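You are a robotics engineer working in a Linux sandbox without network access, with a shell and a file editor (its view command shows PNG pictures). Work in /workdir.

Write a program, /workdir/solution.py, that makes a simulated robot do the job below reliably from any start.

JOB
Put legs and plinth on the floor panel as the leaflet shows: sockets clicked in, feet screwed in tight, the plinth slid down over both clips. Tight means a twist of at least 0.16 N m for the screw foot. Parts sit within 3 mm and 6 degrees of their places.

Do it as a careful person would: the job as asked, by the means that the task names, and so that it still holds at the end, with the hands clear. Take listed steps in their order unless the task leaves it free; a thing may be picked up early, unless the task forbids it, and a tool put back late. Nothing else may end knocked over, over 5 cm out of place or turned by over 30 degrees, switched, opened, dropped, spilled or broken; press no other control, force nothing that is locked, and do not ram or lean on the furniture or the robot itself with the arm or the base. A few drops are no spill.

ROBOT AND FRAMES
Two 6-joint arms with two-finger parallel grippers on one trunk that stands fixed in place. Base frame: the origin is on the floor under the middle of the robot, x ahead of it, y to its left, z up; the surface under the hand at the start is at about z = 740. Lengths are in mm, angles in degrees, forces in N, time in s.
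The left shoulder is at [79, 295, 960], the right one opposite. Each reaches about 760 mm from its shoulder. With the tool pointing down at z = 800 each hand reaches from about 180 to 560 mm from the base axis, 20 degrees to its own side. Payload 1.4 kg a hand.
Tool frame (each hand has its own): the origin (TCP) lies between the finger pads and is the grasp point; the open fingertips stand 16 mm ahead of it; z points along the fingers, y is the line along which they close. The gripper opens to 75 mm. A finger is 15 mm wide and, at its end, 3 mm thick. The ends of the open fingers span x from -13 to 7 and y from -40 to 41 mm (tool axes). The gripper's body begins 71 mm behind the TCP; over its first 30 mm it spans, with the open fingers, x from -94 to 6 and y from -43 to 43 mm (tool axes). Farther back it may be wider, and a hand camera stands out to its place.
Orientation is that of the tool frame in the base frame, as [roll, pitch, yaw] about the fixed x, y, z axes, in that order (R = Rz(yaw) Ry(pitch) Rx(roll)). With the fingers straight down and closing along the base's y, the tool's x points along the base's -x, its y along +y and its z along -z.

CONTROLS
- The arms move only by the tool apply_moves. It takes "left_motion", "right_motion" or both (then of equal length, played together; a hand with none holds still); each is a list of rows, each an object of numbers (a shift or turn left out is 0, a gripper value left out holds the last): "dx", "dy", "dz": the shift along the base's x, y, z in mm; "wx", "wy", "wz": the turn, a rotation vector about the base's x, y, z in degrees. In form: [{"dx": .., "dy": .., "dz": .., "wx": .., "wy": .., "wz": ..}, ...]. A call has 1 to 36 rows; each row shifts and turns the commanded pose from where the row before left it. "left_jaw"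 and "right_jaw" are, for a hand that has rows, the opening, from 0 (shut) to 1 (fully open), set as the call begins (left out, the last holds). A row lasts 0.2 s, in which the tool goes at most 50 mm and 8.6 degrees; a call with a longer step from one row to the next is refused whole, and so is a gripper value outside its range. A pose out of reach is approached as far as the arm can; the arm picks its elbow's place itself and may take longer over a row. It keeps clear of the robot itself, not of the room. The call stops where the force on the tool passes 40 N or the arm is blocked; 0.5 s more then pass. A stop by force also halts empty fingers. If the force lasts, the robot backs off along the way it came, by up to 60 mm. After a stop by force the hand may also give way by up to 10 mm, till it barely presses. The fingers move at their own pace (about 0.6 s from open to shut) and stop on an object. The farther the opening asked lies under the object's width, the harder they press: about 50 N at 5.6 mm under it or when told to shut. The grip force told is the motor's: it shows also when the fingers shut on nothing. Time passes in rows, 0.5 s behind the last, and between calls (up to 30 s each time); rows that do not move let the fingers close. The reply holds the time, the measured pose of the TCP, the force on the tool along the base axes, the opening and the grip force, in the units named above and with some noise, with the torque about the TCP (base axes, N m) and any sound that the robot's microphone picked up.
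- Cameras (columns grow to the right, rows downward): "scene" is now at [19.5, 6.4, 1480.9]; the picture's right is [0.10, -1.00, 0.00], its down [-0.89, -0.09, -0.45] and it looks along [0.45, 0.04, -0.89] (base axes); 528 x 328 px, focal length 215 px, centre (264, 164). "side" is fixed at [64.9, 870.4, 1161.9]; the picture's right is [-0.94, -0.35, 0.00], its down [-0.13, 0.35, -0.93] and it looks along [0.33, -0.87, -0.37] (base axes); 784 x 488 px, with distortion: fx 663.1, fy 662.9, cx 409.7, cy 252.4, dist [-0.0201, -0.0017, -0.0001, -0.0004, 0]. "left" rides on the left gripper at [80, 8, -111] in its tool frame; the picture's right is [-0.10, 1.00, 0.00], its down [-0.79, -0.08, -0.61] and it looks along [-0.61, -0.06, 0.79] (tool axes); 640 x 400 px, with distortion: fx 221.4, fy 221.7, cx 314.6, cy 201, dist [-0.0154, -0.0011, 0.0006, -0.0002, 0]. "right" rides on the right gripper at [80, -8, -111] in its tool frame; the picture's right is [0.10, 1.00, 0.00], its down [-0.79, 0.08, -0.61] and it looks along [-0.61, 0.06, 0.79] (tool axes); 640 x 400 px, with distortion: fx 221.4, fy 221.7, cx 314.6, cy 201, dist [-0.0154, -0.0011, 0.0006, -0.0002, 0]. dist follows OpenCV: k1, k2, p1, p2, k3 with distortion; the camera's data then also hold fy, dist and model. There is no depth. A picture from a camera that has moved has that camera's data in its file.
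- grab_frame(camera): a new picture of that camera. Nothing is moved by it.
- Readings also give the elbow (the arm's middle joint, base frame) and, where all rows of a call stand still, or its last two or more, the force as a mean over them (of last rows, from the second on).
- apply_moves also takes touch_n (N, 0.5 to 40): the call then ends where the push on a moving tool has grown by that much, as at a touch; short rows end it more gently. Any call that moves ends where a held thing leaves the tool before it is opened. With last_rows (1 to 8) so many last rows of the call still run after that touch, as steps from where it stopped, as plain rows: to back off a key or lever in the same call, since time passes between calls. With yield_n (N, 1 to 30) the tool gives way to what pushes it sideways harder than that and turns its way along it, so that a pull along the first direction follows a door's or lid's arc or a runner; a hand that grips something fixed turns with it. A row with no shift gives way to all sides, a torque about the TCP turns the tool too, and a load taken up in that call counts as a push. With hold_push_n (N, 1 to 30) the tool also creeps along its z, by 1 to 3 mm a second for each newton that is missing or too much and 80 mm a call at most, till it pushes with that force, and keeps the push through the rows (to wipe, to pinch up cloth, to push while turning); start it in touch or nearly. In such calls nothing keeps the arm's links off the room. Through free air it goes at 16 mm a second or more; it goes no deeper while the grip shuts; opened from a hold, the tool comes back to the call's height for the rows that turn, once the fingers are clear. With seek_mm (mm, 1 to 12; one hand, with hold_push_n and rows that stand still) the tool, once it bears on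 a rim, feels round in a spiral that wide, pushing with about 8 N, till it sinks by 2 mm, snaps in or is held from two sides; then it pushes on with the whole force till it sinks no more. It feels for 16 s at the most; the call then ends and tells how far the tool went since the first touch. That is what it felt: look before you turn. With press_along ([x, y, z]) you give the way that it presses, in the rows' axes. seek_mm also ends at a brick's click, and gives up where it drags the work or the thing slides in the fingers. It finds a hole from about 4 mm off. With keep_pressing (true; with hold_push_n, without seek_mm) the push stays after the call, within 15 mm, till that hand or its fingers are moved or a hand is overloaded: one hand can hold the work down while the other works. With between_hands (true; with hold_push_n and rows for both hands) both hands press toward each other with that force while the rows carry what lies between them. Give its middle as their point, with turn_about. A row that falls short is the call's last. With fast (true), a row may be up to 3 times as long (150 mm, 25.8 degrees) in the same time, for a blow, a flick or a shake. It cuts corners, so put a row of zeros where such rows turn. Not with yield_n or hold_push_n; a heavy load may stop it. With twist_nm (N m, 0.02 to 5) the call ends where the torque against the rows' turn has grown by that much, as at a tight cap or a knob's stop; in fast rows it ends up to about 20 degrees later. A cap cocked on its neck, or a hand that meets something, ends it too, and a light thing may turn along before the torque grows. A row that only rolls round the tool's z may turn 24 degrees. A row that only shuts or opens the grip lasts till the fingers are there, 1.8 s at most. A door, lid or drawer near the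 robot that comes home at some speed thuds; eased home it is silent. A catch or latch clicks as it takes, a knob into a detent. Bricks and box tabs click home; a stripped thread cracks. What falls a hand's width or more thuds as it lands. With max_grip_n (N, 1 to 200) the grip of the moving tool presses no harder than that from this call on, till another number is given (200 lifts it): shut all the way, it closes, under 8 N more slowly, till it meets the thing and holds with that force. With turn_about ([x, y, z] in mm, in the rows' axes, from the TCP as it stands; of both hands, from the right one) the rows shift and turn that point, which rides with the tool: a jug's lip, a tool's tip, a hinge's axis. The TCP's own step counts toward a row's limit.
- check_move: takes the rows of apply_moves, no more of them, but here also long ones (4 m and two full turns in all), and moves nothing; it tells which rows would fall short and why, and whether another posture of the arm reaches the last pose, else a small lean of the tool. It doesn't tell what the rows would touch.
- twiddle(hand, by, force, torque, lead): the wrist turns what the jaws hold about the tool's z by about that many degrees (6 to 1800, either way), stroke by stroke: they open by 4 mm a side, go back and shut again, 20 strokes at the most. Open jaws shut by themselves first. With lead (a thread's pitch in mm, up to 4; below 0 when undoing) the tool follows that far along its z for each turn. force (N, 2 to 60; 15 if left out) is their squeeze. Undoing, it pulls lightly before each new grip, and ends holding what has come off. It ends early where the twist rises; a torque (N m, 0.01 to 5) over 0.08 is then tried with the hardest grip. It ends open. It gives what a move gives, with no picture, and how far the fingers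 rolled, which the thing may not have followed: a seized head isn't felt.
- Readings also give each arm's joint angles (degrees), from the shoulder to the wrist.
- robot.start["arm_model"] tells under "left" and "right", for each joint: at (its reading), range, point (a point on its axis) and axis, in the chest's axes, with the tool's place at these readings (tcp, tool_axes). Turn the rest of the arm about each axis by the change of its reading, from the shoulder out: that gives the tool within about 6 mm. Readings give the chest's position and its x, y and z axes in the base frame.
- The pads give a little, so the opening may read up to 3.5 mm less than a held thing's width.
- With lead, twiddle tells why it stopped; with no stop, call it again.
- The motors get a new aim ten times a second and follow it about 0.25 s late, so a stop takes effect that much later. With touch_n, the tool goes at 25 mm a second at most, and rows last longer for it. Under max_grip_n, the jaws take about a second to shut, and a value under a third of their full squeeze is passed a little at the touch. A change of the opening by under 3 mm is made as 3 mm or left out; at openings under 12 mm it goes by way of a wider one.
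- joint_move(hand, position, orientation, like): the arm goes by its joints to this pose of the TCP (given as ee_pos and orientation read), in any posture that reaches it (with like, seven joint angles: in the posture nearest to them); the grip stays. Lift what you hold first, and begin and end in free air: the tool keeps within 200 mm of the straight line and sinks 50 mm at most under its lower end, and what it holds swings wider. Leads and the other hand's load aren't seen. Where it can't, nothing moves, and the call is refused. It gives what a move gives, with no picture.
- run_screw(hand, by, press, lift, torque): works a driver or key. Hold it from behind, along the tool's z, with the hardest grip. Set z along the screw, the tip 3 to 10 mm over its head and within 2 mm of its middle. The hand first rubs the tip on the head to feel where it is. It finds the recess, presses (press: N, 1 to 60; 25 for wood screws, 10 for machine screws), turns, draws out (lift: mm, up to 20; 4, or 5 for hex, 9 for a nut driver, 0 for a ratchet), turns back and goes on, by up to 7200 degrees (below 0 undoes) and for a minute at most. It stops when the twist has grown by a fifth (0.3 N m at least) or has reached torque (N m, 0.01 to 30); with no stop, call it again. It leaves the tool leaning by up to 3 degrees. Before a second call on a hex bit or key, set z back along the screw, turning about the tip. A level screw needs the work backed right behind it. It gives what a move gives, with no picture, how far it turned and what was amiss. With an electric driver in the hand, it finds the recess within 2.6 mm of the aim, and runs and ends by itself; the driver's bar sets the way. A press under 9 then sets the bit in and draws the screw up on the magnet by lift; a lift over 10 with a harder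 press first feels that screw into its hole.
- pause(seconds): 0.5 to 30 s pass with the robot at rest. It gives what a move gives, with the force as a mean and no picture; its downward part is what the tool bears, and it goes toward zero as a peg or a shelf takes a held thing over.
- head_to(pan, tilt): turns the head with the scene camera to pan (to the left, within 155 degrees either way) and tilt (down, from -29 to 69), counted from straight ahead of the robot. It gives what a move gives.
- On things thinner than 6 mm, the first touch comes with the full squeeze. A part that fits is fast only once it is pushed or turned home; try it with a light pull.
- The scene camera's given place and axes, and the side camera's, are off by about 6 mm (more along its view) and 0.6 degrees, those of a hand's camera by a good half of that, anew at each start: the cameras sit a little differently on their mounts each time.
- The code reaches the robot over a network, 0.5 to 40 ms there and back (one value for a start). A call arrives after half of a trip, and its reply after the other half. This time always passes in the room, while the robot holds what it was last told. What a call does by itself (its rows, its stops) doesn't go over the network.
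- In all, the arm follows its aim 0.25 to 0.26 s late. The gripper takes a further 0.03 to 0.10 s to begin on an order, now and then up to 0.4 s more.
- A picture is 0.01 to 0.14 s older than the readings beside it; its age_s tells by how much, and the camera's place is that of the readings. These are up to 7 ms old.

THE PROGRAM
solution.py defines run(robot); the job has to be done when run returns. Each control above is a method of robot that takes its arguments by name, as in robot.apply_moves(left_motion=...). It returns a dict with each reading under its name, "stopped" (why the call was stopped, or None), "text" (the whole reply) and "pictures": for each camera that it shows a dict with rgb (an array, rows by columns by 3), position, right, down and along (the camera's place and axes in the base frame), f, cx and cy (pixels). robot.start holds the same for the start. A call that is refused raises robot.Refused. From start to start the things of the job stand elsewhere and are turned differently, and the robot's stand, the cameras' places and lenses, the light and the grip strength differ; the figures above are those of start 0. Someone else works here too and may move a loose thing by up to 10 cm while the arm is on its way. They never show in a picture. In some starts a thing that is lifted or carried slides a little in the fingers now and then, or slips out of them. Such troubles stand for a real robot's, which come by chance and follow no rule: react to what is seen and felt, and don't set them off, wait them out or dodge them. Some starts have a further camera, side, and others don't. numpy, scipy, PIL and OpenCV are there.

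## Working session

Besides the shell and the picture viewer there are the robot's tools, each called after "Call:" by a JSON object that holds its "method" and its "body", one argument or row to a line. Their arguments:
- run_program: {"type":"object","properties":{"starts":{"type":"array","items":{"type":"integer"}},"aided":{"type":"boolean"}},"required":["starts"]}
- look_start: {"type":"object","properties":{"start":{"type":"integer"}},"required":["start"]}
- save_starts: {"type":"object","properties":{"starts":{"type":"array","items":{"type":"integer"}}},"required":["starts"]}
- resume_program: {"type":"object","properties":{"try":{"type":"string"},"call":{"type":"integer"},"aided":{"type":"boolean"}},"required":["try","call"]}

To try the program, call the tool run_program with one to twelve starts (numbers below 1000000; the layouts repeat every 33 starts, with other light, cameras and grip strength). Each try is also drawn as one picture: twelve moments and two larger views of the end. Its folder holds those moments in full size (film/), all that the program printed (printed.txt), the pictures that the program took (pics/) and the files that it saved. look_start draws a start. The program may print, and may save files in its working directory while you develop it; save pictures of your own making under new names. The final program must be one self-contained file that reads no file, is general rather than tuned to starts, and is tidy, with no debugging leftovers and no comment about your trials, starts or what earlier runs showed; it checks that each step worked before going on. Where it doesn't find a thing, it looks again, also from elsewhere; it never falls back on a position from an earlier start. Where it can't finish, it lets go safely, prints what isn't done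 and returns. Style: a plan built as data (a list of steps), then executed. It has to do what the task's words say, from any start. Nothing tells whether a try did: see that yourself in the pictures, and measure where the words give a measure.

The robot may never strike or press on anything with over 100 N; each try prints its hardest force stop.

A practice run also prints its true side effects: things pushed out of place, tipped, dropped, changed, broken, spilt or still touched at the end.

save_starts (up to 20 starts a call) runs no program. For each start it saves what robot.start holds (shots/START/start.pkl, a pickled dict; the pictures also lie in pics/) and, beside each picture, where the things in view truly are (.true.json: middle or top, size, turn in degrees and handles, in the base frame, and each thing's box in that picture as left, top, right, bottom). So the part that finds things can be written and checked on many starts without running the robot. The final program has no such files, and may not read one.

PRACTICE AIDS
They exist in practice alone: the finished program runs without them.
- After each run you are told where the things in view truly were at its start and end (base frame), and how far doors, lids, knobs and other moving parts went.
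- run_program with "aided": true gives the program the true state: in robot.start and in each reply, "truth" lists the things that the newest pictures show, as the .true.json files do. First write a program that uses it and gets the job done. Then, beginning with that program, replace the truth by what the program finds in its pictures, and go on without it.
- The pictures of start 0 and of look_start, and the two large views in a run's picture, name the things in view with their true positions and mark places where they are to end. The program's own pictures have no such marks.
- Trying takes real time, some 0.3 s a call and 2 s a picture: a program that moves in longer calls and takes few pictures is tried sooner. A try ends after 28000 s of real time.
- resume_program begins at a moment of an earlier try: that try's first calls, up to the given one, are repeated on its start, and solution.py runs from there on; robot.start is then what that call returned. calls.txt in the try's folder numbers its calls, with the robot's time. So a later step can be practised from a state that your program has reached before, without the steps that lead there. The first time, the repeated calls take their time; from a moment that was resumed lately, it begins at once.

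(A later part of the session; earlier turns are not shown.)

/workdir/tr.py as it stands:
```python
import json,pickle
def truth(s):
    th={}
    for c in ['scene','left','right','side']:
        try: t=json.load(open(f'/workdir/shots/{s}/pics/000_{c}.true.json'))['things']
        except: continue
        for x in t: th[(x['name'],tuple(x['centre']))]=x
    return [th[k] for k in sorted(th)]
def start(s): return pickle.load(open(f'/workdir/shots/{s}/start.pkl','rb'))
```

```bash
cd /workdir; cat src/60_grasps.py src/65_bench.py
```

```text
# ---------------------------------------------------------------- choosing grasps

PICK_LIFT = 35
REGRASP_COST = 6.0


@dataclass(eq=False)
class Grasps:
    """Tool poses in a part's frame, the part's width between the fingers, and what speaks against each."""

    tools: np.ndarray
    widths: np.ndarray
    costs: np.ndarray


@dataclass
class Site:
    """A pose of a part, how far it has to be free to rise from there, and whether it is to be pressed there."""

    place: np.ndarray
    lift: float = PICK_LIFT
    pressed: bool = False


def opening_for(width):
    return min(FULL_OPENING, width + 20)


def grasps_at(point, width, ahead, yaws, pitches, cost=0.0, corner=0):
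    """Grasps that have a point that far ahead of the TCP; leaning, they rise by the fingertip's corner."""
    return [(pose(point + UP * corner * abs(math.sin(math.radians(pitch)))) @ pointing(yaw, pitch) @ pose((0, 0, -ahead)),
             width, cost + min(abs(pitch - 5), 75) / 30) for yaw in yaws for pitch in pitches]


@functools.cache
def grasps_on(kind):
    leans, all_round = range(-30, 71, 5), range(0, 360, 15)
    if kind is SOCKETS:
        entries = grasps_at(UP * (PLATE + 3), 38, 16, range(30, 360, 60), leans, corner=6)
        entries += grasps_at(UP * 18, 38, 10, range(30, 360, 60), range(-90, 121, 10), cost=3)
    elif kind is TUBES:
        entries = grasps_at(UP * 66, 33, 6, all_round, range(-170, 181, 10))
        entries += grasps_at(UP * 36, 33, 6, all_round, range(-165, 181, 15), cost=1)
    elif kind is CLIPS:
        entries = grasps_at(UP * 3, 42, 16, range(0, 360, 10), leans, corner=5)
    elif kind is FEET:
        entries = grasps_at(UP * (FOOT_HEIGHT - DISC), 54, 16, all_round, leans, corner=5)
        entries += grasps_at(UP * (FOOT_HEIGHT - DISC / 2), 54, 8, all_round, range(-165, 181, 15), cost=3)
    else:
        entries = [entry for x in range(-60, 61, 20) for entry in
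                   grasps_at(np.array([x, BOARD / 2, 80]), BOARD, 0, (0, 180), range(-40, 61, 5), cost=abs(x) / 12)]
        entries += [entry for x in (-105, 105) for yaw, sign in ((90, 1), (270, -1)) for entry in
                    grasps_at(np.array([x, -4.5, 36]), 29, 16, (yaw,), sign * np.arange(40, 91, 5), cost=4)]
    tools, widths, costs = map(np.array, zip(*entries))
    free = np.ones(len(tools), bool)
    for width in np.unique(widths):
        for opening in (width + 7, opening_for(width)):
            tips, rest = (gaps(carry(tools, points), [(kind.shape, pose())]) for points in hand_points(round(opening)))
            free &= (widths != width) | ((tips > 0) & (rest > 2))
    return Grasps(tools[free], widths[free], costs[free])


def hover_of(tools, lift):
    return raised(tools, lift) @ pose((0, 0, -30))


def approach_joints(arm, tools, lift):
    return [arm.build.joints(t) for t in (tools, raised(tools, lift), hover_of(tools, lift))]


def lag_under(arm, joints, point, force):
    """How far the tool trails its aim as it presses down on a point."""
    aim = joints + arm.build.strain(joints, point, -UP * force)
    return np.linalg.norm(arm.build.tool(aim)[:3, 3] - arm.build.tool(joints)[:3, 3]) + 4 * max(0, -joint_room(aim))


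def reach_costs(arm, tools, site):
    """How awkward it is for the arm to come down to each of these tool poses (inf: it can't)."""
    costs = np.full(len(tools), np.inf)
    distance = np.hypot(tools[:, 0, 3] - 60, tools[:, 1, 3] - 300 * arm.side)
    some = (tools[:, 2, 2] < 0.1) & (np.abs(tools[:, 2, 1]) < 0.8) & (distance < 780)
    stages = approach_joints(arm, tools[some], site.lift)
    joints, room = stages[0], np.min([joint_room(joints) for joints in stages], axis=0)
    awkward = ((joints[:, 4] - 90) / 60) ** 2 + (joints[:, 5] / 110) ** 2 + 12 / np.maximum(room, 1)
    awkward += np.maximum(50 - joints[:, 2], 0) / 15 + np.maximum(distance[some] - 430, 0) / 60
    for k in np.flatnonzero((room > 4) & site.pressed):
        awkward[k] += (lag_under(arm, joints[k], site.place[:3, 3], 30) / 90) ** 3
    costs[some] = np.where(room > 4, awkward, np.inf)
    return costs


def crowding(arm, tools, widths, lift, obstacles):
    """What the nearness of other things adds to the cost of each tool pose (inf: the hand would touch)."""
    costs = np.zeros(len(tools))
    for width in np.unique(widths):
        some = widths == width
        tips, rest = np.min([clearance(arm, joints, opening_for(width), obstacles)
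                             for joints in approach_joints(arm, tools[some], lift)], axis=0)
        costs[some] = np.where((tips > 0.5) & (rest > 4), 6 / np.maximum(tips + 2, 1) + 25 / np.maximum(rest, 1), np.inf)
    return costs


@dataclass
class Move:
    """The first hop of a part's way: who takes it how, and where to. last: that is where it is to end."""

    cost: float
    arm: Arm
    grasp: np.ndarray
    width: float
    goal: np.ndarray
    last: bool


def cheapest_chain(costs, own, ends):
    """Hops (site, grasp, site) from site 0 to one of the sites 1 to ends, by a table of site and grasp costs."""
    reached, chains = np.r_[0, np.full(len(costs) - 1, np.inf)], [[]] * len(costs)
    best = np.inf, []
    for hop in range(3):
        leaving = reached[:, None] + costs
        origins = leaving.argmin(0)
        arriving = leaving.min(0) + own + REGRASP_COST * (hop > 0) + costs
        chains = [chains[origins[grasp]] + [(origins[grasp], grasp, site)] for site, grasp in enumerate(arriving.argmin(1))]
        reached = arriving.min(1)
        end = 1 + reached[1:ends + 1].argmin()
        if reached[end] < best[0]:
            best = reached[end], chains[end]
        reached[:ends + 1] = np.inf
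    return best


def best_move(arms, grasps, sites, ends, obstacles, holder=None):
    """The sites are: where the part is, then so many ends, then where it may be set down between.

    holder: the arm that has the part in the last of the grasps already."""
    size, hope = len(grasps.costs), 1.5  # hope: the crowding that is assumed till it has been worked out
    own = np.tile(grasps.costs, 2)
    costs = hope + np.array([np.concatenate([reach_costs(arm, site.place @ grasps.tools, site) for arm in arms])
                             for site in sites], np.float32)
    known = ~np.isfinite(costs)
    if holder:
        costs[0], known[0] = np.inf, True
        costs[0, (arms.index(holder) + 1) * size - 1] = 0
    for _ in range(400):
        total, chain = cheapest_chain(costs, own, ends)
        if not chain:
            return None
        if all(known[a, grasp] and known[b, grasp] for a, grasp, b in chain):
            _, grasp, site = chain[0]
            return Move(total, arms[grasp // size], grasps.tools[grasp % size], grasps.widths[grasp % size],
                        sites[site].place, site <= ends)
        for a, grasp, b in chain:
            first = grasp // size * size
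            for site in (a, b):
                ranks = np.where(known[site], np.inf, costs[a] + costs[b] + own)[first:first + size]
                some = np.argsort(ranks)[:min(np.isfinite(ranks).sum(), 150 if site == 0 else 30)]
                costs[site, first + some] += crowding(arms[grasp // size], sites[site].place @ grasps.tools[some],
                                                      grasps.widths[some], sites[site].lift, obstacles) - hope
                known[site, first + some] = True
    return None
# ---------------------------------------------------------------- knowing what is where

LOOKOUTS = ((470, 230, 930, 0, 25), (360, 230, 920, 0, 0), (260, 240, 930, 0, -12),
            (270, 450, 930, 10, -12), (370, 450, 920, 0, 0), (470, 430, 930, 0, 25))  # x, y, z, yaw, pitch
PARKING = (270, 430, 960, 20, 5)
RESTING_SPOTS = ((0, -10), (0, -85), (0, 55), (-85, -10), (85, -10))  # on the panel, between the legs
UNSEEN_THINGS = Shape([box((150, 900), (-700, 700), (700, 858))], spacing=900)
BUMP = Shape([box((-7, 7), (-7, 7), (-30, 0))], spacing=50)


def posture(arm, x, y, z, yaw, pitch):
    return arm.build.joints(shifted(pointing(yaw * arm.side, pitch), (x, y * arm.side, z)))


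def leg_slots(kind, count=4):
    return [Slot(f"{kind.name} {k + 1}", kind, spot) for k, spot in enumerate(LEG_PLACES[:count])]


def centre_of(part):
    return carry(part.place, part.kind.middle)


def gap_from(kind, place, obstacles):
    return gaps(carry(place, kind.shape.points[::3])[None], obstacles)[0]


class Bench:
    """The two arms, and what is known of the panel and the parts."""

    def __init__(self, robot):
        self.robot = robot
        self.arms = [Arm(robot, "left", 1), Arm(robot, "right", -1)]
        self.panel = self.leaflet = self.hold = None
        self.loose, self.bumps, self.setbacks = [], [], 0
        self.calibrated = self.surveyed = self.inspected = False
        self.slots = [*leg_slots(SOCKETS), *leg_slots(TUBES), *leg_slots(CLIPS, 2),
                      Slot("the plinth", PLINTHS, (0, LEG_PLACES[0][1] + TAB_END + 1.5)), *leg_slots(FEET)]

    def other(self, arm):
        return self.arms[arm is self.arms[0]]

    @property
    def parts(self):
        return self.loose + [slot.part for slot in self.slots if slot.part]

    def things(self, but=None):
        """Shapes and poses of the parts."""
        return [(part.kind.shape, part.place) for part in self.parts if part is not but]

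    def obstacles(self, but=None, wary=False):
        """wary: things may stand where they aren't known to."""
        obstacles = [(BASE_PLATE, pose()), *self.bumps, *self.things(but)]
        if self.panel is not None:
            obstacles += [(PANEL, self.panel), (LEAFLET, self.leaflet)]
        return obstacles + [(UNSEEN_THINGS, pose())] * wary

    def missing(self):
        counts = {kind: kind.count - sum(part.kind is kind for part in self.parts) for kind in KINDS}
        return {kind: count for kind, count in counts.items() if count}

    def entered_by(self, part):
        return [slot for slot in self.slots if slot.kind is part.kind and slot.has_entered(self.panel, part.place)]

    def in_the_way(self, slot):
        room = [(slot.kind.shape, slot.poses(self.panel)[0])]
        return [part for part in self.loose if not self.entered_by(part) and gap_from(part.kind, part.place, room) < 14]

    def unseat(self, slot):
        self.loose.append(slot.part)
        slot.part, slot.fast = None, False

    # -- moving empty hands

    def go(self, arm, joints, opening=FULL_OPENING, wary=False):
        travel(arm, joints, self.obstacles(wary=wary) + body_of(self.other(arm)), opening)

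    def park(self, arm, wary=False):
        goal = posture(arm, *PARKING)
        if np.abs(arm.aim - goal).max() > 2:
            self.go(arm, goal, wary=wary)

    def watch(self, arm, marks, facing):
        """Post a hand where its camera sees what the other is doing."""
        postures = viewpoints(arm, marks, self.obstacles() + body_of(self.other(arm)), 1, facing)
        if not postures:
            raise Setback("there is no room for the second hand's camera")
        self.go(arm, postures[0])

    def pictures(self, arm, postures):
        self.park(self.other(arm), wary=True)
        for joints in postures:
            self.go(arm, joints, wary=True)
            yield arm.look()

    def pictures_of(self, arm, marks, count, pool):
        return self.pictures(arm, viewpoints(arm, marks, self.obstacles(wary=True), count, pool=pool, seed=self.setbacks))

    def lookout_pictures(self, arm):
        """Pictures of the table on the arm's side; after each setback, from somewhat other places."""
        spread = np.array([25, 45, 0, 20, 4]) * bool(self.setbacks)
        lookouts = LOOKOUTS + np.random.default_rng(self.setbacks).uniform(-spread, spread, (len(LOOKOUTS), 5))
        postures = [posture(arm, *lookout) for lookout in lookouts]
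        return list(self.pictures(arm, [joints for joints in postures if joint_room(joints) > 1]))

    # -- the panel

    def calibrate(self):
        """Find the panel, and by it the errors of both arms. Gives the pictures that were taken."""
        for arm in self.arms:
            self.park(arm, wary=True)
        for pan, tilt in ((0, 62), (12, 55), (-12, 68)):
            self.robot.head_to(pan=pan - 3 * self.setbacks, tilt=tilt - 2 * self.setbacks)
            view = View(self.robot.grab_frame(camera="scene")["pictures"]["scene"])
            panel = find_panel(view)
            leaflet = None if panel is None else find_leaflet(view, panel)
            if leaflet is not None:
                break
        if panel is None:
            raise Setback("the floor panel wasn't found")
        self.panel = panel
        self.leaflet = pose((panel[0, 3] + 280, panel[1, 3], TABLE_Z)) if leaflet is None else leaflet
        calibration, views = Calibration(self.arms, panel), []
        for arm in self.arms:
            sighted = 0
            for count in (8, 13):
                if sighted < 6:
                    for view in self.pictures_of(arm, carry(calibration.panel, PANEL_MARKS), count, 0.25):
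                        sighted += bool(calibration.add(view))
                        views.append(view)
            if sighted < 6:
                raise Setback(f"the {arm.name} hand's camera didn't make out the floor panel")
            views += self.lookout_pictures(arm)
        self.panel = calibration.panel
        for view in views:
            view.arm.place_camera(view)
        for arm in self.arms:
            arm.white = panel_white([view for view in views if view.arm is arm], self.panel)
        self.calibrated = True
        return views

    def move_panel(self, seen):
        panel = pose((*seen[:2, 3], PANEL_Z), (0, 0, heading(seen[:, 0])))
        for slot in self.slots:
            if slot.part:
                slot.part.place = panel @ inverse(self.panel) @ slot.part.place
        self.panel = panel

    def measure_panel(self, view, but=None):
        """The panel's pose as one picture has it: what is left of the arm's errors shifts it as it does all else there."""
        marks = tuple(slot for slot in self.slots if slot.kind in (SOCKETS, TUBES) and slot.part not in (None, but))
        others = [(part.kind.shape, part.place) for part in self.parts if all(slot.part is not part for slot in marks)]
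        seen = see_panel(panel_with(marks), self.panel, [view], others)
        if seen is None:
            raise Setback("the floor panel isn't where it was")
        self.move_panel(seen)
        return seen

    # -- the parts

    def confirm(self, part, views, least=0.42, spread=1.0):
        """Refine a loose part's pose by pictures. Tells whether it is there."""
        kind = part.kind
        slack = spread * np.array((4, 4, 2.5, 1, 1, 2) if kind is PLINTHS else (4, 4, 2.5, 3, 3, 20 if kind is TUBES else 6))
        guesses, favour = look_alikes(kind, part.place), 0.2 if kind is PLINTHS else 0.03
        for slot in self.entered_by(part):
            depth = part.place[2, 3] - slot.poses(self.panel)[0][2, 3]
            guesses = [raised(part.place, -fall) for fall in np.arange(0, max(depth, 0) + 6, 6)]
        fits = [locate(kind.shape, guess, views, doubt(slack, guess), self.things(part), 60 // len(guesses))
                for guess in guesses]
        fit = max(fits, key=lambda f: likeness(kind, f, views, self.things(part)) + favour * (f is fits[0]))
        there = fit.support > least and fit.seen > 15 and contour_score(kind, fit.place[None], views, 2.5)[0] > 0.12
        if there:
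            part.place = fit.place
        return there

    def sits(self, slot, views, panel, leeway):
        """Whether the slot's part is in its place, for all that the pictures show."""
        kind, seat = slot.kind, slot.nearest(panel, slot.part.place)
        slack = (2, 2, 2, 0.7, 0.7, 0.7) if kind is PLINTHS else (2.5, 2.5, 3.5, 2, 2, 4)
        fit = locate(kind.shape, seat, views, doubt(slack, seat), self.things(slot.part))
        return fit.seen < 25 or (fit.support > 0.35 / leeway and slot.holds(seat, fit.place, leeway))

    def check(self, slot, arm):
        """See that a part which has been let go sits as it should."""
        view = arm.look()
        if not self.sits(slot, [view], self.measure_panel(view, slot.part), 1 + slot.fast + 0.25 * slot.doubts):
            slot.doubts += 1
            self.unseat(slot)
            raise Setback(f"{slot.name} doesn't sit as it should")
        slot.part.place = slot.nearest(self.panel, slot.part.place)

    def look_over_panel(self):
        """Find the panel again and see that the uppermost parts on it are still in. Gives the pictures."""
        views = [view for arm in self.arms for view in self.pictures_of(arm, carry(self.panel, PANEL_MARKS), 3, 0.25)]
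        seen = see_panel(PANEL, self.panel, views, self.things())
        if seen is None:
            seen = seek_panel(panel_with(tuple(slot for slot in self.slots if slot.part)), self.panel, views)
        if seen is None:
            raise Setback("the floor panel wasn't found again")
        self.move_panel(seen)
        for index, slot in reversed(list(enumerate(self.slots))):
            covered = any(later.part and (later.spot == slot.spot or (later.kind, slot.kind) == (PLINTHS, CLIPS))
                          for later in self.slots[index + 1:])
            if slot.part and not covered and not self.sits(slot, views, seen, 2):
                self.unseat(slot)
        return views

    def find_loose(self, views):
        """Find all parts that aren't in yet; what the pictures leave in doubt is looked at from nearer."""
        self.loose = [part for part in self.loose
                      if self.confirm(part, best_views(part.kind, views, centre_of(part), self.things(part)), 0.5)]
        visited = []
        for least, closer in ((0.97, True), (0.85, True), (0.7, False)):
            found = find_parts(self.missing(), views, self.panel, self.leaflet, self.things())
            self.loose += [part for merit, part in found if merit > least]
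            for kind, count in self.missing().items() if closer else ():
                spots = [centre_of(part) for merit, part in found if part.kind is kind and merit <= least]
                spots += colour_peaks(kind.colour, views, self.leaflet)
                fresh = (spot for spot in spots if all(np.linalg.norm(spot - other) > 60 for other in visited)
                         and gaps(spot[None, None], [(LEAFLET, self.leaflet), *self.things()])[0] > 8)
                for spot in itertools.islice(fresh, count):
                    visited.append(spot)
                    marks = spot + ring(120 if kind is PLINTHS else 40, 0, 8)
                    views = views + list(self.pictures_of(self.arms[int(spot[1] < 0)], marks, 2, 0.04))

    def survey(self):
        if self.calibrated:
            views = self.look_over_panel()
            views += [view for arm in self.arms[::-1] if self.loose or self.missing() for view in self.lookout_pictures(arm)]
        else:
            views = self.calibrate()
        self.find_loose(views)
        self.surveyed = True

    def inspect(self):
        self.look_over_panel()
        self.surveyed = self.inspected = not self.loose

    # -- planning moves

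    def resting_sites(self, part):
        """Where a part can be set down: on the panel, out of the way of all that is to go on it."""
        kind = part.kind
        others = self.things(part) + [(slot.kind.shape, slot.poses(self.panel)[0]) for slot in self.slots if not slot.part]
        turns = [turn(stand) for stand in kind.stands]
        spots = list(carry(self.panel, np.c_[RESTING_SPOTS, np.zeros(len(RESTING_SPOTS))]))
        if kind is TUBES and abs(tilt_of(part.place) - 90) < 20:
            axis = part.place[:3, 2]
            turns = [*turns[:1], turn(unit(np.cross(UP, axis)) * (90 - tilt_of(part.place))) @ part.place[:3, :3]]
        if kind is PLINTHS:
            others = self.things(part)
            if abs(tilt_of(part.place) - 90) < 8 and lowest(kind, part.place) < TABLE_Z + 5:
                spots.append(np.r_[centre_of(part)[:2], TABLE_Z])
        sites = []
        for spot, axes, yaw in itertools.product(spots, turns, range(0, 360, 30)):
            axes = turn(UP * (yaw + heading(self.panel[:, 0]))) @ axes
            place = pose(spot - axes @ kind.middle, axes)
            place = raised(place, spot[2] - lowest(kind, place))
            if gap_from(kind, place, others) > 20:
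                sites.append(Site(place))
        return sites

    def plan_move(self, part, ends, regrasp=True):
        """The first hop on a part's best way to one of the ends; with regrasp, also by way of rests."""
        grasps, hold = grasps_on(part.kind), self.hold
        chance = np.random.default_rng(self.setbacks).uniform(0, min(self.setbacks, 2), len(grasps.costs))
        grasps = Grasps(grasps.tools, grasps.widths, grasps.costs + chance)
        if hold:
            grasps = Grasps(np.r_[grasps.tools, [inverse(hold.inside)]], np.r_[grasps.widths, hold.width], np.r_[grasps.costs, 0])
        sites = [Site(part.place), *ends, *(self.resting_sites(part) if regrasp else ())]
        return best_move(self.arms, grasps, sites, len(ends), self.obstacles(part), hold and hold.arm) if ends else None
```

```bash
cd /workdir; cat src/70_holding.py src/75_fitting.py
```

```text
# ---------------------------------------------------------------- holding a part

NO_FORCE = np.zeros(3)


class Hold:
    """A part in a hand. inside is its pose in the tool's frame; caught, it is in its place and can't be carried off."""

    def __init__(self, bench, part, move):
        self.bench, self.arm, self.part, self.width = bench, move.arm, part, move.width
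        self.source, inside = part.place, inverse(self.arm.tool) @ part.place
        self.inside = shifted(inside, (0, -(inside @ move.grasp)[1, 3], 0))
        self.trim, self.caught = np.zeros(6), False

    @property
    def place(self):
        return self.arm.tool @ self.inside

    @property
    def firm(self):
        return -5.5 < self.arm.opening - self.width < 4

    def height_over(self, seat):
        return self.place[2, 3] - seat[2, 3]

    def joints_at(self, places):
        return self.arm.build.joints(places @ inverse(self.inside))

    def aim_for(self, place, force=NO_FORCE):
        """The aim that brings the part to a place, bears its weight and has it push with a force."""
        kind, joints = self.part.kind, self.joints_at(place)
        return joints + self.trim + self.arm.build.strain(joints, carry(place, kind.middle), force + UP * kind.weight)

    def play(self, path, **options):
        self.arm.play(path, **options)
        if not self.firm:
            raise Setback(f"the {self.part.kind.name} has slipped from the fingers")

    def carry_to(self, place):
        self.trim = np.zeros(6)
        load = carry(self.inside, self.part.kind.shape.points[::5])
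        self.play(route(self.arm, self.aim_for(place), self.bench.obstacles(self.part), self.width, load))

    def glide(self, place, force=NO_FORCE, mm=8):
        """Move the part straight to a place."""
        count = rows_needed(self.place, place, mm, 4)
        path = self.joints_at(np.r_[[self.place], between(self.place, place, count)])
        leads = np.linspace(self.arm.aim - path[0], self.aim_for(place, force) - path[-1], count + 1)
        self.play(eased(self.arm.aim, (path + leads)[1:]))

    def settle(self, place):
        self.arm.settle(place @ inverse(self.inside), tries=2)
        self.trim = self.trim + self.arm.aim - self.aim_for(place)

    def stir(self, place, force, swings):
        """Push the part toward a place while it swings to and fro by each of the steps in turn."""
        steps = np.concatenate([np.outer(np.sin(np.arange(1, 9) * np.pi / 4), swing) for swing in swings])
        shares = np.minimum(np.arange(1, len(steps) + 1) / 3, 1)
        middles = self.arm.aim + np.outer(shares, self.aim_for(place, force) - self.arm.aim)
        self.play(middles + self.joints_at(nudged(place, steps)) - self.joints_at(place))

    def look(self, spread=1.0, watcher=None):
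        """Find how the part lies in the fingers, by the hand's own camera or the other's. Gives the picture."""
        kind, view = self.part.kind, (watcher or self.arm).look()
        if watcher:
            self.play([self.arm.aim])
            view.covers.append((hand_shape(round(self.width)), self.arm.tool))
        tool, place = self.arm.tool, self.place
        lever = place[:3, 3] - carry(tool, (0, 0, 8))
        for width in (spread, 3):
            slack = width * np.array((3, 3, 3, 1, 2, 1) if kind is PLINTHS else (3, 1.5, 3, 2, 7, 6))
            fit = locate(kind.shape, place, [view], doubt(slack, tool, lever), self.bench.things(self.part), int(15 + 20 * width))
            if fit.support > 0.45:
                break
        if fit.support < 0.3:
            raise Setback(f"the {kind.name} can't be made out in the fingers")
        self.inside = inverse(tool) @ fit.place
        return view

    def sight(self, slot, seat, spread=1.0, watcher=None):
        """Measure the part and the panel in one picture. Gives the seat as it is seen there."""
        view = self.look(spread, watcher)
        self.part.place = self.place
        return slot.nearest(self.bench.measure_panel(view), seat)

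    def let_go(self, lift=PICK_LIFT):
        arm = self.arm
        arm.relax()
        self.part.place = self.place
        arm.set_fingers(opening_for(self.width))
        self.bench.hold = None
        withdraw(arm, lift)


def withdraw(arm, lift=PICK_LIFT):
    """Take open fingers up and away from what is between them."""
    tool = arm.aimed
    path = arm.build.joints(np.r_[between(tool, raised(tool, lift), math.ceil(lift / 12)), [hover_of(tool, lift)]])
    reachable = list(itertools.takewhile(lambda joints: joint_room(joints) > 0, path))
    arm.play(eased(arm.aim, reachable or [arm.aim]))


def come_over(bench, part, move, ends):
    """Bring a hand over a part and look at it, till the grasp that suits what is seen is at hand."""
    for _ in range(4):
        arm, tool = move.arm, part.place @ move.grasp
        bench.park(bench.other(arm))
        bench.go(arm, arm.build.joints(hover_of(tool, PICK_LIFT)), opening_for(move.width))
        if not bench.confirm(part, [arm.look()]):
            raise Setback(f"the {part.kind.name} isn't where it was")
        seen = part.place @ move.grasp
        cost = crowding(arm, seen[None], np.array([move.width]), PICK_LIFT, bench.obstacles(part))[0]
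        if np.abs(step_to(tool, seen)).max() < 6 and np.isfinite(cost):
            return move
        move = bench.plan_move(part, ends)
        if move is None:
            break
    raise Setback(f"no sure grasp on the {part.kind.name} was found")


def take(bench, part, move):
    """Come down on a part from over it, and grip it."""
    arm, tool = move.arm, part.place @ move.grasp
    arm.line(raised(tool, PICK_LIFT))
    arm.line(raised(tool, 2), 10)
    if np.linalg.norm(step_to(arm.tool, tool)[:3]) < 9:
        arm.settle(tool)
    if np.linalg.norm(step_to(arm.tool, tool)[:3]) > 4:
        tips = carry(arm.tool, np.concatenate(both_fingers(np.array([[1, 1.5, 16]]), arm.opening)))
        bench.bumps += [(BUMP, pose(tip)) for tip in tips]
        withdraw(arm)
        raise Setback(f"something is in the fingers' way to the {part.kind.name}")
    arm.set_fingers(0, max_grip_n=200)
    hold = Hold(bench, part, move)
    if not hold.firm:
        arm.set_fingers(opening_for(move.width))
        withdraw(arm)
        raise Setback(f"the {part.kind.name} wasn't gripped as meant")
    bench.hold = hold
    return hold


def lift_off(hold):
    hold.glide(raised(hold.place, PICK_LIFT), mm=10)
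    hold.look()
    hold.part.place = hold.place


def set_down(hold, place):
    """Stand the part at a place, let go, and see how it has come to rest."""
    hold.carry_to(raised(place, PICK_LIFT))
    with contextlib.suppress(Setback):
        hold.look(0.5)
    hold.glide(raised(place, 8))
    hold.settle(raised(place, 8))
    hold.glide(raised(place, -1), -UP * 2, mm=4)
    hold.let_go()
    if not hold.bench.confirm(hold.part, [hold.arm.look()], spread=2):
        raise Setback(f"the {hold.part.kind.name} didn't stay where it was set down")


def fetch(bench, part, move, ends, slot=None):
    """Take a part, changing the grasp on the way as needed. Gives the hold and the end that it suits."""
    for _ in range(4):
        move = come_over(bench, part, move, ends)
        hold = take(bench, part, move)
        if move.last and slot and slot.has_entered(bench.panel, part.place):
            return hold, move.goal
        lift_off(hold)
        move = bench.plan_move(part, ends) or move
        if move.last:
            return hold, move.goal
        set_down(hold, move.goal)
        move = bench.plan_move(part, ends)
        if move is None:
            break
    raise Setback(f"no way was found to bring the {part.kind.name} to its place")


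def put_aside(bench, part):
    """Move a loose part to where it is out of the way."""
    ends = bench.resting_sites(part)
    move = bench.plan_move(part, ends, regrasp=False)
    if move is None:
        raise Setback(f"no way was found to put the {part.kind.name} aside")
    set_down(*fetch(bench, part, move, ends))
# ---------------------------------------------------------------- putting parts in

SEARCHES = {  # how far a part swings sideways (mm) and is turned (degrees) in each round of feeling for the way in
    SOCKETS: ((6, 0), (8, 0), (10, 0), (10, 3), (10, -3), (12, 0), (12, 5), (12, -5)),
    TUBES: ((6, 0), (7, 8), (7, -8), (8, 0), (7, 16), (7, -16), (7, 24), (7, -24), (9, 4), (9, -4)),
    CLIPS: ((6, 0), (8, 0), (10, 0), (10, 0), (12, 0), (12, 0), (14, 0)),
    FEET: ((6, 0), (8, 0), (10, 0), (10, 0), (12, 0), (12, 0)),
}
SHAKES = ((2, 0), (3, 5), (4, 8), (7, 8), (12, 5))  # push (N) and swing (mm) for a part that sticks on its way down
PRESSES = (8, 14, 19, 23, 27, 31, 35, 38)
MOST_LAG = 135  # the robot takes an arm that trails its aim by much more for blocked
PANEL_WITHIN, PANEL_DRAWN_TO = 445, 420


def choose_part(bench, slot):
    """The loose part that is easiest to bring to a slot, its first move, and the ways that it may end."""
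    kind = slot.kind
    parts = [part for part in bench.loose if part.kind is kind and slot.has_entered(bench.panel, part.place)]
    if not parts:
        parts, slot.turned = [part for part in bench.loose if part.kind is kind], 0
    ends = [Site(place, kind.entry + 20, pressed=kind is SOCKETS) for place in slot.poses(bench.panel)]
    if not parts:
        raise Setback(f"no {kind.name} was found")
    for regrasp in (False, True):
        options = [(part, bench.plan_move(part, ends, regrasp)) for part in parts]
        options = sorted((option for option in options if option[1]), key=lambda option: option[1].cost)
        if options and (regrasp or options[0][1].cost < 2 * REGRASP_COST):
            return *options[0], ends
    raise Setback(f"no way was found to bring a {kind.name} to its place")


def cross(radius, direction):
    return [np.r_[turn(UP * angle)[:, 0] * radius, 0, 0, 0] for angle in (direction, direction + 90)]


def feel_way_in(hold, slot, seat):
    """Rest the part on what takes it and stir it about till it drops in. Gives the seat as it was felt."""
    entry = slot.kind.entry
    inside = entry - (9 if slot.kind is TUBES else 3)  # a tube also sinks a little when its flats don't match
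    hold.carry_to(raised(seat, entry + 18))
    for _ in range(3):
        seat = hold.sight(slot, seat)
        hold.glide(raised(seat, entry + 7), mm=6)
        seat = hold.sight(slot, seat, 0.4)
        hold.settle(raised(seat, entry + 4))
        hold.glide(raised(seat, entry - 3), -UP * 2.5, mm=3)
        for count, (radius, yaw) in enumerate(SEARCHES[slot.kind]):
            height = hold.height_over(seat)
            if height < inside:
                break
            hold.stir(raised(seat, min(entry, height) - 3) @ yawed(yaw), -UP * 3, cross(radius, 34 * count))
        seat = hold.sight(slot, seat, 0.4)
        step = step_to(seat, hold.place)
        if step[2] < inside + 1 and np.hypot(*step[:2]) < 4 and tilt_of(hold.place) < 5:
            return nudged(seat, step * (1, 1, 0, 0, 0, slot.kind is not CLIPS))
        hold.glide(raised(hold.place, entry + 18 - step[2]))
    raise Setback(f"{slot.name} didn't find its way in")


def work_down(hold, seat, sideways=NO_FORCE):
    """Slide a part down to its seat, shaking it the harder the more it sticks. Tells whether it got there."""
    along, across, about = np.r_[seat[:3, 0], 0, 0, 0], np.r_[seat[:3, 1], 0, 0, 0], np.r_[0, 0, 0, UP]
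    ways = {PLINTHS: (along, along), TUBES: (along, across, about)}.get(hold.part.kind, (along, across))
    level = 0
    for _ in range(25):
        (push, swing), height = SHAKES[level], hold.height_over(seat)
        lower, force = raised(seat, max(height - 14, -1)), sideways - UP * push
        if swing:
            hold.stir(lower, force, swing * np.array(ways))
        else:
            hold.glide(lower, force, mm=5)
        level += hold.height_over(seat) > height - 2
        if hold.height_over(seat) < 1 or level == len(SHAKES) or (level > 1 and hold.height_over(seat) < 2.5):
            break
    return hold.height_over(seat) < 2.5


def true_up(hold, slot, seat, watcher=None):
    """Shift and turn a part that has play in its seat till it is seen in the middle of that."""
    for _ in range(4):
        seat = hold.sight(slot, seat, 0.4, watcher)
        step = step_to(hold.place, seat) * ((1, 1, 0, 0, 0, 0) if watcher else (0, 0, 0, 0, 0, 1))
        if np.linalg.norm(step) < 1.5:
            break
        step = np.clip(step, -5, 5)
        hold.play([hold.arm.aim + hold.joints_at(nudged(hold.place, step)) - hold.joints_at(hold.place)] * 2)
    return seat


def click_in(hold, slot, seat):
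    """Press a socket ever harder till it snaps home. Tells whether it is in."""
    arm, start = hold.arm, hold.arm.joints
    strain = arm.build.strain(start, hold.place[:3, 3], -UP)
    for force in PRESSES:
        before = arm.aim
        path = joint_path(arm, [before, start + strain * force], 12, 3)
        path = path[np.linalg.norm(arm.build.tool(path)[:, :3, 3] - arm.tool[:3, 3], axis=1) < MOST_LAG]
        arm.sounds.clear()
        try:
            hold.play(path)
        except Stopped:
            break
        if arm.sounds:
            break
    snapped = any("snap" in sound for sound in arm.sounds)
    arm.relax()
    seat = hold.sight(slot, seat, 0.4)
    return hold.height_over(seat) < (3.5 if snapped else 1.2)


def leave_in(hold, slot, watcher=None):
    """Let go of a part in its slot, and see that it stays as it should."""
    bench, part = hold.bench, hold.part
    hold.let_go(slot.kind.entry + 20)
    bench.loose.remove(part)
    slot.part = part
    bench.check(slot, watcher or hold.arm)


def put_in(bench, slot):
    hold, seat = fetch(bench, *choose_part(bench, slot), slot)
    if not slot.has_entered(bench.panel, hold.place):
        seat = feel_way_in(hold, slot, seat)
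    hold.caught = True
    if slot.kind is SOCKETS:
        slot.fast = click_in(hold, slot, seat)
        if not slot.fast:
            raise Setback(f"{slot.name} didn't click in")
    else:
        work_down(hold, seat)
    if slot.kind is CLIPS:
        true_up(hold, slot, seat)
    leave_in(hold, slot)


def hang_plinth(bench, slot):
    """Set the plinth's face against the clips' tabs and slide it down, while the other hand's camera watches."""
    hold, seat = fetch(bench, *choose_part(bench, slot), slot)
    watcher, out, entry = bench.other(hold.arm), seat[:3, 1], slot.kind.entry
    if not slot.has_entered(bench.panel, hold.place):
        hold.carry_to(shifted(seat, UP * (entry + 23) + out * 14))
    hold.part.place = hold.place
    bench.watch(watcher, carry(seat, box((-149, -105, 105, 149), (0,), (0, 30, 70))), -out)
    for _ in range(3):
        for gap, spread in ((14, 1), (4, 0.5)) if not slot.has_entered(bench.panel, hold.place) else ():
            seat = hold.sight(slot, seat, spread, watcher)
            hold.glide(shifted(seat, UP * entry + out * gap), mm=5)
            hold.settle(shifted(seat, UP * entry + out * gap))
        hold.glide(shifted(seat, UP * min(entry, hold.height_over(seat)) - out * 1.5), -out * 2.5, mm=3)
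        if work_down(hold, shifted(seat, -out * 1.5), -out * 2):
            hold.glide(seat, -UP * 2, mm=3)
            seat = true_up(hold, slot, seat, watcher)
            hold.caught = slot.holds(seat, hold.place, leeway=1.3)
            if hold.caught:
                return leave_in(hold, slot, watcher)
        hold.stir(raised(seat, entry), NO_FORCE, [np.r_[seat[:3, 0] * 5, 0, 0, 0]] * 2)
        hold.glide(shifted(seat, UP * (entry + 23) + out * 14))
    raise Setback("the plinth didn't slide down over the clips")


def draw_panel_near(bench, slot):
    """Slide the panel toward the robot by a socket that is fast in it, so that the far legs can be pressed."""
    part = slot.part
    goal = shifted(part.place, (PANEL_DRAWN_TO - bench.panel[0, 3], 0, 0))
    ends = [Site(goal, PICK_LIFT, pressed=True)]
    move = bench.plan_move(part, ends, regrasp=False)
    if move is None:
        raise Setback("no grasp was found by which to draw the panel nearer")
    hold = take(bench, part, come_over(bench, part, move, ends))
    hold.caught, start = True, hold.place
    goal = shifted(start, goal[:3, 3] - part.place[:3, 3])
    for place in [*between(start, goal, rows_needed(start, goal, 12, 5)), goal, goal]:
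        aim = hold.arm.aim + hold.joints_at(nudged(hold.place, np.clip(step_to(hold.place, place), -15, 15))) - hold.arm.joints
        if np.linalg.norm(step_to(hold.arm.tool, hold.arm.build.tool(aim))[:3]) < MOST_LAG / 1.5:
            hold.play(joint_path(hold.arm, [hold.arm.aim, aim], 5, 2))
    hold.arm.relax()
    bench.move_panel(hold.place @ inverse(start) @ bench.panel)
    hold.let_go()
    bench.surveyed = False
```

```bash
cd /workdir; cat src/78_screwing.py src/80_plan.py; cat pe.py pl.py
```

```text
# ---------------------------------------------------------------- screwing feet tight

LONGEST_STROKE, TURN_PER_ROW = 200, 16
FREE_TURN = THREAD_TURN - 60
LIGHT_GRIP, FIRM_GRIP = 10, 30  # N: with either, the fingers slip before the panel would turn along
SNUG, TIGHT = 0.12, 0.42  # N m
DISC_WIDTH, DISC_OPENING = 54, 66


def disc_grasps(foot, pitch, yaws):
    """Tool poses with the fingertips on the rim of the disc of a foot whose origin is at that point."""
    point = foot + UP * (FOOT_HEIGHT - DISC + 3.5)
    return np.array([tool for tool, _, _ in grasps_at(point, DISC_WIDTH, 16, yaws, (pitch,), corner=5)])


@dataclass
class Stroke:
    """A hand's clockwise turn about a foot's axis, from the first yaw to the last."""

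    arm: Arm
    pitch: float
    first: float
    last: float

    @property
    def yaw(self):
        middle = (self.first + self.last) / 2
        return middle + wrapped(heading(self.arm.tool[:, 1]) - 90 - middle)

    def aims(self, foot, end, push=0.0, sink=0.0):
        count = 1 + max(1, math.ceil(abs(end - self.yaw) / TURN_PER_ROW))
        tools = disc_grasps(foot, self.pitch, np.linspace(self.yaw, end, count))
        path = self.arm.build.joints(shifted(tools, np.linspace(0, -sink * UP, count)))
        return np.array([joints + self.arm.build.strain(joints, foot, -UP * push) for joints in path])

    def sweep(self, aims, opening, wait, **options):
        self.arm.play(np.r_[[aims[0]] * wait, eased(aims[0], aims[1:])], opening, fast=True, **options)

    def go_back(self, foot):
        self.sweep(self.aims(foot, self.first), DISC_OPENING, 2)

    def spin(self, foot, angle):
        """Turn the foot quickly by that angle, following it down its thread."""
        sink = THREAD_LENGTH * angle / THREAD_TURN
        self.sweep(self.aims(foot, self.yaw - angle, 1.5, sink), 0, 4, max_grip_n=LIGHT_GRIP)

    def pull(self, foot):
        """Turn in small steps till the stroke ends or the twist is well over what is asked. Tells whether it is."""
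        arm = self.arm
        arm.set_fingers(0, max_grip_n=FIRM_GRIP)
        for _ in range(LONGEST_STROKE // 6):
            before, after = self.aims(foot, self.yaw - (12 if arm.torque[2] < SNUG else 4))
            arm.play([arm.aim + (after - before) * share for share in (0.5, 1, 1)])
            if arm.torque[2] > TIGHT or self.yaw < self.last + 6 or abs(arm.opening - DISC_WIDTH) > 5:
                break
        return arm.torque[2] > TIGHT


def choose_stroke(bench, slot):
    yaws, options = np.arange(270, -271, -10), []
    foot = carry(bench.panel, (*slot.spot, FEET.seat - THREAD_LENGTH))
    obstacles = bench.obstacles(slot.part)
    for arm, pitch in itertools.product(bench.arms, range(-20, 51, 10)):
        tools = disc_grasps(foot, pitch, yaws)
        costs = reach_costs(arm, tools, Site(pose(foot)))
        some = np.isfinite(costs)
        costs[some] += crowding(arm, tools[some], np.full(some.sum(), DISC_WIDTH), PICK_LIFT, obstacles)
        for length in range(3, LONGEST_STROKE // 10 + 1):
            means = np.lib.stride_tricks.sliding_window_view(costs, length + 1).mean(1)
            first = means.argmin()
            stroke = Stroke(arm, pitch, yaws[first], yaws[first + length])
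            options.append((means[first] + abs(pitch + 5) / 20 + 60 / length, stroke))
    cost, stroke = min(options, key=lambda option: option[0])
    if np.isinf(cost):
        raise Setback(f"{slot.name} can't be turned from anywhere")
    return stroke


def tighten(bench, slot):
    """Turn a foot stroke by stroke: quickly while it is sure to run free, then feeling for the twist."""
    stroke, part = choose_stroke(bench, slot), slot.part
    arm, sweep = stroke.arm, stroke.first - stroke.last
    bench.park(bench.other(arm))
    hover = hover_of(disc_grasps(part.place[:3, 3], stroke.pitch, [stroke.first])[0], PICK_LIFT)
    bench.go(arm, arm.build.joints(hover), DISC_OPENING)
    view = arm.look()
    bench.measure_panel(view)
    if not bench.confirm(part, [view]) or not slot.has_entered(bench.panel, part.place):
        bench.unseat(slot)
        raise Setback(f"{slot.name} isn't in its tube")
    axis = part.place[:2, 3]

    def foot():
        return np.r_[axis, slot.poses(bench.panel)[0][2, 3]]

    tool = disc_grasps(foot(), stroke.pitch, [stroke.first])[0]
    arm.line(raised(tool, PICK_LIFT))
    arm.line(tool, 10)
    arm.settle(tool)
    for _ in range(math.ceil(1.5 * THREAD_TURN / sweep) + 2):
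        angle = min(sweep, FREE_TURN - slot.turned)
        if angle > 0:
            stroke.spin(foot(), angle)
            slot.turned += angle
        if slot.turned >= FREE_TURN and stroke.yaw > stroke.last + 20:
            slot.fast = stroke.pull(foot())
        if slot.fast or abs(arm.opening - DISC_WIDTH) > 5:
            break
        stroke.go_back(foot())
    part.place = pose(foot())
    arm.relax()
    arm.set_fingers(DISC_OPENING)
    withdraw(arm)
    if not slot.fast:
        raise Setback(f"{slot.name} didn't get tight")
    bench.check(slot, arm)
# ---------------------------------------------------------------- the plan

MOST_SETBACKS, MOST_SETBACKS_A_STEP = 24, 7


@dataclass
class Step:
    name: str
    done: Callable[[], bool]
    do: Callable[[], None]
    setbacks: int = 0


def free_hands(bench):
    """Let go of what is held: where it is if it is caught there or has gone, else where it can stand."""
    hold = bench.hold
    if hold is None:
        return
    hold.arm.relax()
    if hold.caught or not hold.firm:
        return hold.let_go()
    hold.part.place = hold.place
    withdraw(hold.arm, 20)
    move = bench.plan_move(hold.part, bench.resting_sites(hold.part), regrasp=False)
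    set_down(hold, move.goal if move else hold.source)


def take_stock(bench):
    free_hands(bench)
    bench.survey()


def steps_for(bench, slot):
    steps = [
        Step(f"make room for {slot.name}", lambda: slot.part or not bench.in_the_way(slot),
             lambda: put_aside(bench, bench.in_the_way(slot)[0])),
        Step(f"put in {slot.name}", lambda: slot.part,
             lambda: (hang_plinth if slot.kind is PLINTHS else put_in)(bench, slot)),
    ]
    if slot.kind is FEET:
        steps.append(Step(f"screw {slot.name} tight", lambda: slot.fast, lambda: tighten(bench, slot)))
    return steps


def assembly_steps(bench):
    """The leaflet's steps: sockets (the nearest first), tubes, clips, plinth, feet."""
    first, *sockets = sorted(bench.slots[:SOCKETS.count], key=lambda slot: slot.poses(bench.panel)[0][0, 3])
    return [
        *steps_for(bench, first),
        Step("draw the panel within reach", lambda: bench.panel[0, 3] < PANEL_WITHIN or all(s.part for s in sockets),
             lambda: draw_panel_near(bench, first)),
        *(step for slot in sockets + bench.slots[SOCKETS.count:] for step in steps_for(bench, slot)),
        Step("look the work over", lambda: bench.inspected, bench.inspect),
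    ]


def execute(bench, plan):
    """Do the first step that isn't done, again and again. Tells whether all have got done."""
    for _ in range(3 * len(plan) + 3 * MOST_SETBACKS):
        step = next((step for step in plan if not step.done()), None)
        if step is None:
            return True
        if step.setbacks >= MOST_SETBACKS_A_STEP or bench.setbacks >= MOST_SETBACKS:
            break
        try:
            step.do()
        except (Setback, bench.robot.Refused) as trouble:
            print(f"{step.name}: {trouble}")
            step.setbacks, bench.setbacks, bench.surveyed = step.setbacks + 1, bench.setbacks + 1, False
    return False


def stand_clear(bench):
    for action in (free_hands, free_hands, lambda _: bench.hold and bench.hold.let_go(),
                   *(functools.partial(Bench.park, arm=arm, wary=True) for arm in bench.arms * 2)):
        with contextlib.suppress(Setback, bench.robot.Refused):
            action(bench)


def run(robot):
    bench = Bench(robot)
    plan = [Step("find the panel and the parts", lambda: bench.surveyed, lambda: take_stock(bench))]
    if execute(bench, plan):
        plan += assembly_steps(bench)
        execute(bench, plan)
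    stand_clear(bench)
    undone = [slot.name for slot in bench.slots if not slot.done]
    print(f"Not done: {', '.join(undone)}." if undone else "All parts are in place.")
import os; os.environ['OMP_NUM_THREADS']='1'; os.environ['OPENBLAS_NUM_THREADS']='1'
from dbg import *
import tr,multiprocessing as mp
cv2.setNumThreads(1)
DS={int(d.split('start')[1]):d.split('/')[-1] for p in('024','025','026') for d in glob.glob(f'/workdir/runs/{p}_start*') if int(d.split('start')[1])<33}
def data(s):
    run=DS[s]; cps=sorted(int(f.split('cp')[-1][:-4]) for f in glob.glob(f'/workdir/runs/{run}/cp*.pkl'))
    b=bench_at(run,cps[1]); V=list(views(run,b,0,cps[1]).values())[:28]; b.loose=[]
    b.leaflet=find_leaflet(View(picture(run,[n for n,c in piclist(run) if c=='scene'][0],'scene')),b.panel)
    T=tr.truth(s); off=b.panel[:3,3]-[*[t for t in T if 'panel' in t['name']][0]['centre'][:2],758]
    return b,V,[t for t in T if 'panel' not in t['name']],off
def compare(s,found,T,off):
    out=[];used=set()
    for merit,fit in found:
        kind=fit.kind
        m=carry(fit.place,kind.middle)-off; c=[(np.linalg.norm(m-t['centre']),k) for k,t in enumerate(T) if t['name'].endswith(kind.name)]
        d,k=min(c); t=T[k]; tl=tilt_of(fit.place); dy=wrapped(heading(fit.place[:,0])-t['yaw']-180*(kind in(CLIPS,PLINTHS)),360 if kind in(CLIPS,PLINTHS) else 180) if not kind.round and t['tilt']<50 else 0
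        if d<25: used.add(k)
        bad=d>7.5 or abs(tl-t['tilt'])>7 or abs(dy)>9
        out.append((bad,f"{'FALSE' if d>=25 else 'BAD' if bad else 'ok'} {kind.name} {m.round()} d{(m-t['centre']).round()} tilt {tl:.0f}/{t['tilt']} dy{dy:.0f} m{merit:.2f}",merit))
    out+=[(True,f"MISSED {t['name']} {t['centre']} t{t['tilt']}",9) for k,t in enumerate(T) if k not in used]
    return out
def one(s):
    t=time.time(); b,V,T,off=data(s)
    found=find_parts(b.missing(),V,b.panel,b.leaflet,[]); o=compare(s,found,T,off)
    pickle.dump([(f.kind.name,f.place,m) for m,f in found],open(f'v/found{s}.pkl','wb'))
    return f'{s} ({time.time()-t:.0f}s) weak {np.array(sorted(m for bad,_,m in o if not bad and m<.97))}'+''.join('\n   '+x for bad,x,_ in o if bad)
if __name__=='__main__':
    for r in mp.Pool(2).imap(one,[int(a) for a in sys.argv[1:]] or sorted(DS)): print(r,flush=True)
from pe import *
def tiltpose(kind,t,off,rng):
    """pose from truth for things the finder lacks"""
    R=turn(UP*(t['yaw']+180*(kind in (CLIPS,PLINTHS))))@turn((t['tilt'],0,0) if kind is not SOCKETS else (0,t['tilt'],0))
    return pose(np.array(t['centre'])+off-R@kind.middle,R)
def setup(s):
    b,V,T,off=data(s); K={k.name:k for k in KINDS}
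    b.loose=[Part(K[n],p) for n,p,m in pickle.load(open(f'v/found{s}.pkl','rb')) if m>.7]
    for a in b.arms: a.joints=a.aim=posture(a,*PARKING)
    return b
def sim(s):
    t0=time.time(); b=setup(s); out=[]
    first,*so=sorted(b.slots[:4],key=lambda sl:sl.poses(b.panel)[0][0,3])
    def chain(part,move,ends):
        txt=''
        for k in range(4):
            tool=part.place@move.grasp
            txt+=f'{move.arm.name[0]}{move.cost:.0f}'+('' if move.last else '>'); part.place=move.goal
            if move.last: return txt
            move=b.plan_move(part,ends)
            if move is None: return txt+'NONE'
        return txt+'LOOP'
    for slot in [first]+so+b.slots[4:]:
        try:
            for p in b.in_the_way(slot):
                ends=b.resting_sites(p); m=b.plan_move(p,ends,False); out.append('aside:'+(chain(p,m,ends) if m else 'NONE'))
            part,move,ends=choose_part(b,slot); out.append(slot.name.replace('the ','')[0]+':'+chain(part,move,ends)); b.loose.remove(part); slot.part=part
            if slot.kind is SOCKETS:
                tool=part.place@move.grasp
                if move.last: out[-1]+=f'(lag{lag_under(move.arm,move.arm.build.joints(tool),part.place[:3,3],30):.0f})'
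            if slot is first and b.panel[0,3]>PANEL_WITHIN:
                goal=shifted(part.place,(PANEL_DRAWN_TO-b.panel[0,3],0,0)); m=b.plan_move(part,[Site(goal,PICK_LIFT,True)],False); out.append('draw:'+(f'{m.arm.name[0]}{m.cost:.0f}' if m else 'NONE')); b.move_panel(shifted(b.panel,(PANEL_DRAWN_TO-b.panel[0,3],0,0)))
            if slot.kind is FEET:
                st=choose_stroke(b,slot); out[-1]+=f'[{st.arm.name[0]}{st.pitch},{st.first-st.last}]'
        except Setback as e:
            out.append(f'\n     FAIL {slot.name}: {e} '+str([(centre_of(p).round().tolist(),round(tilt_of(p.place))) for p in b.loose if p.kind is slot.kind])+'\n    ')
            c=[p for p in b.loose if p.kind is slot.kind]
            if c: b.loose.remove(c[0]); slot.part=c[0]; c[0].place=slot.poses(b.panel)[0]
    return f'{s} x{b.panel[0,3]:.0f} ({time.time()-t0:.0f}s) '+' '.join(out)
if __name__=='__main__':
    for r in mp.Pool(2).imap(sim,[int(a) for a in sys.argv[1:]] or sorted(DS)): print(r,flush=True)
```

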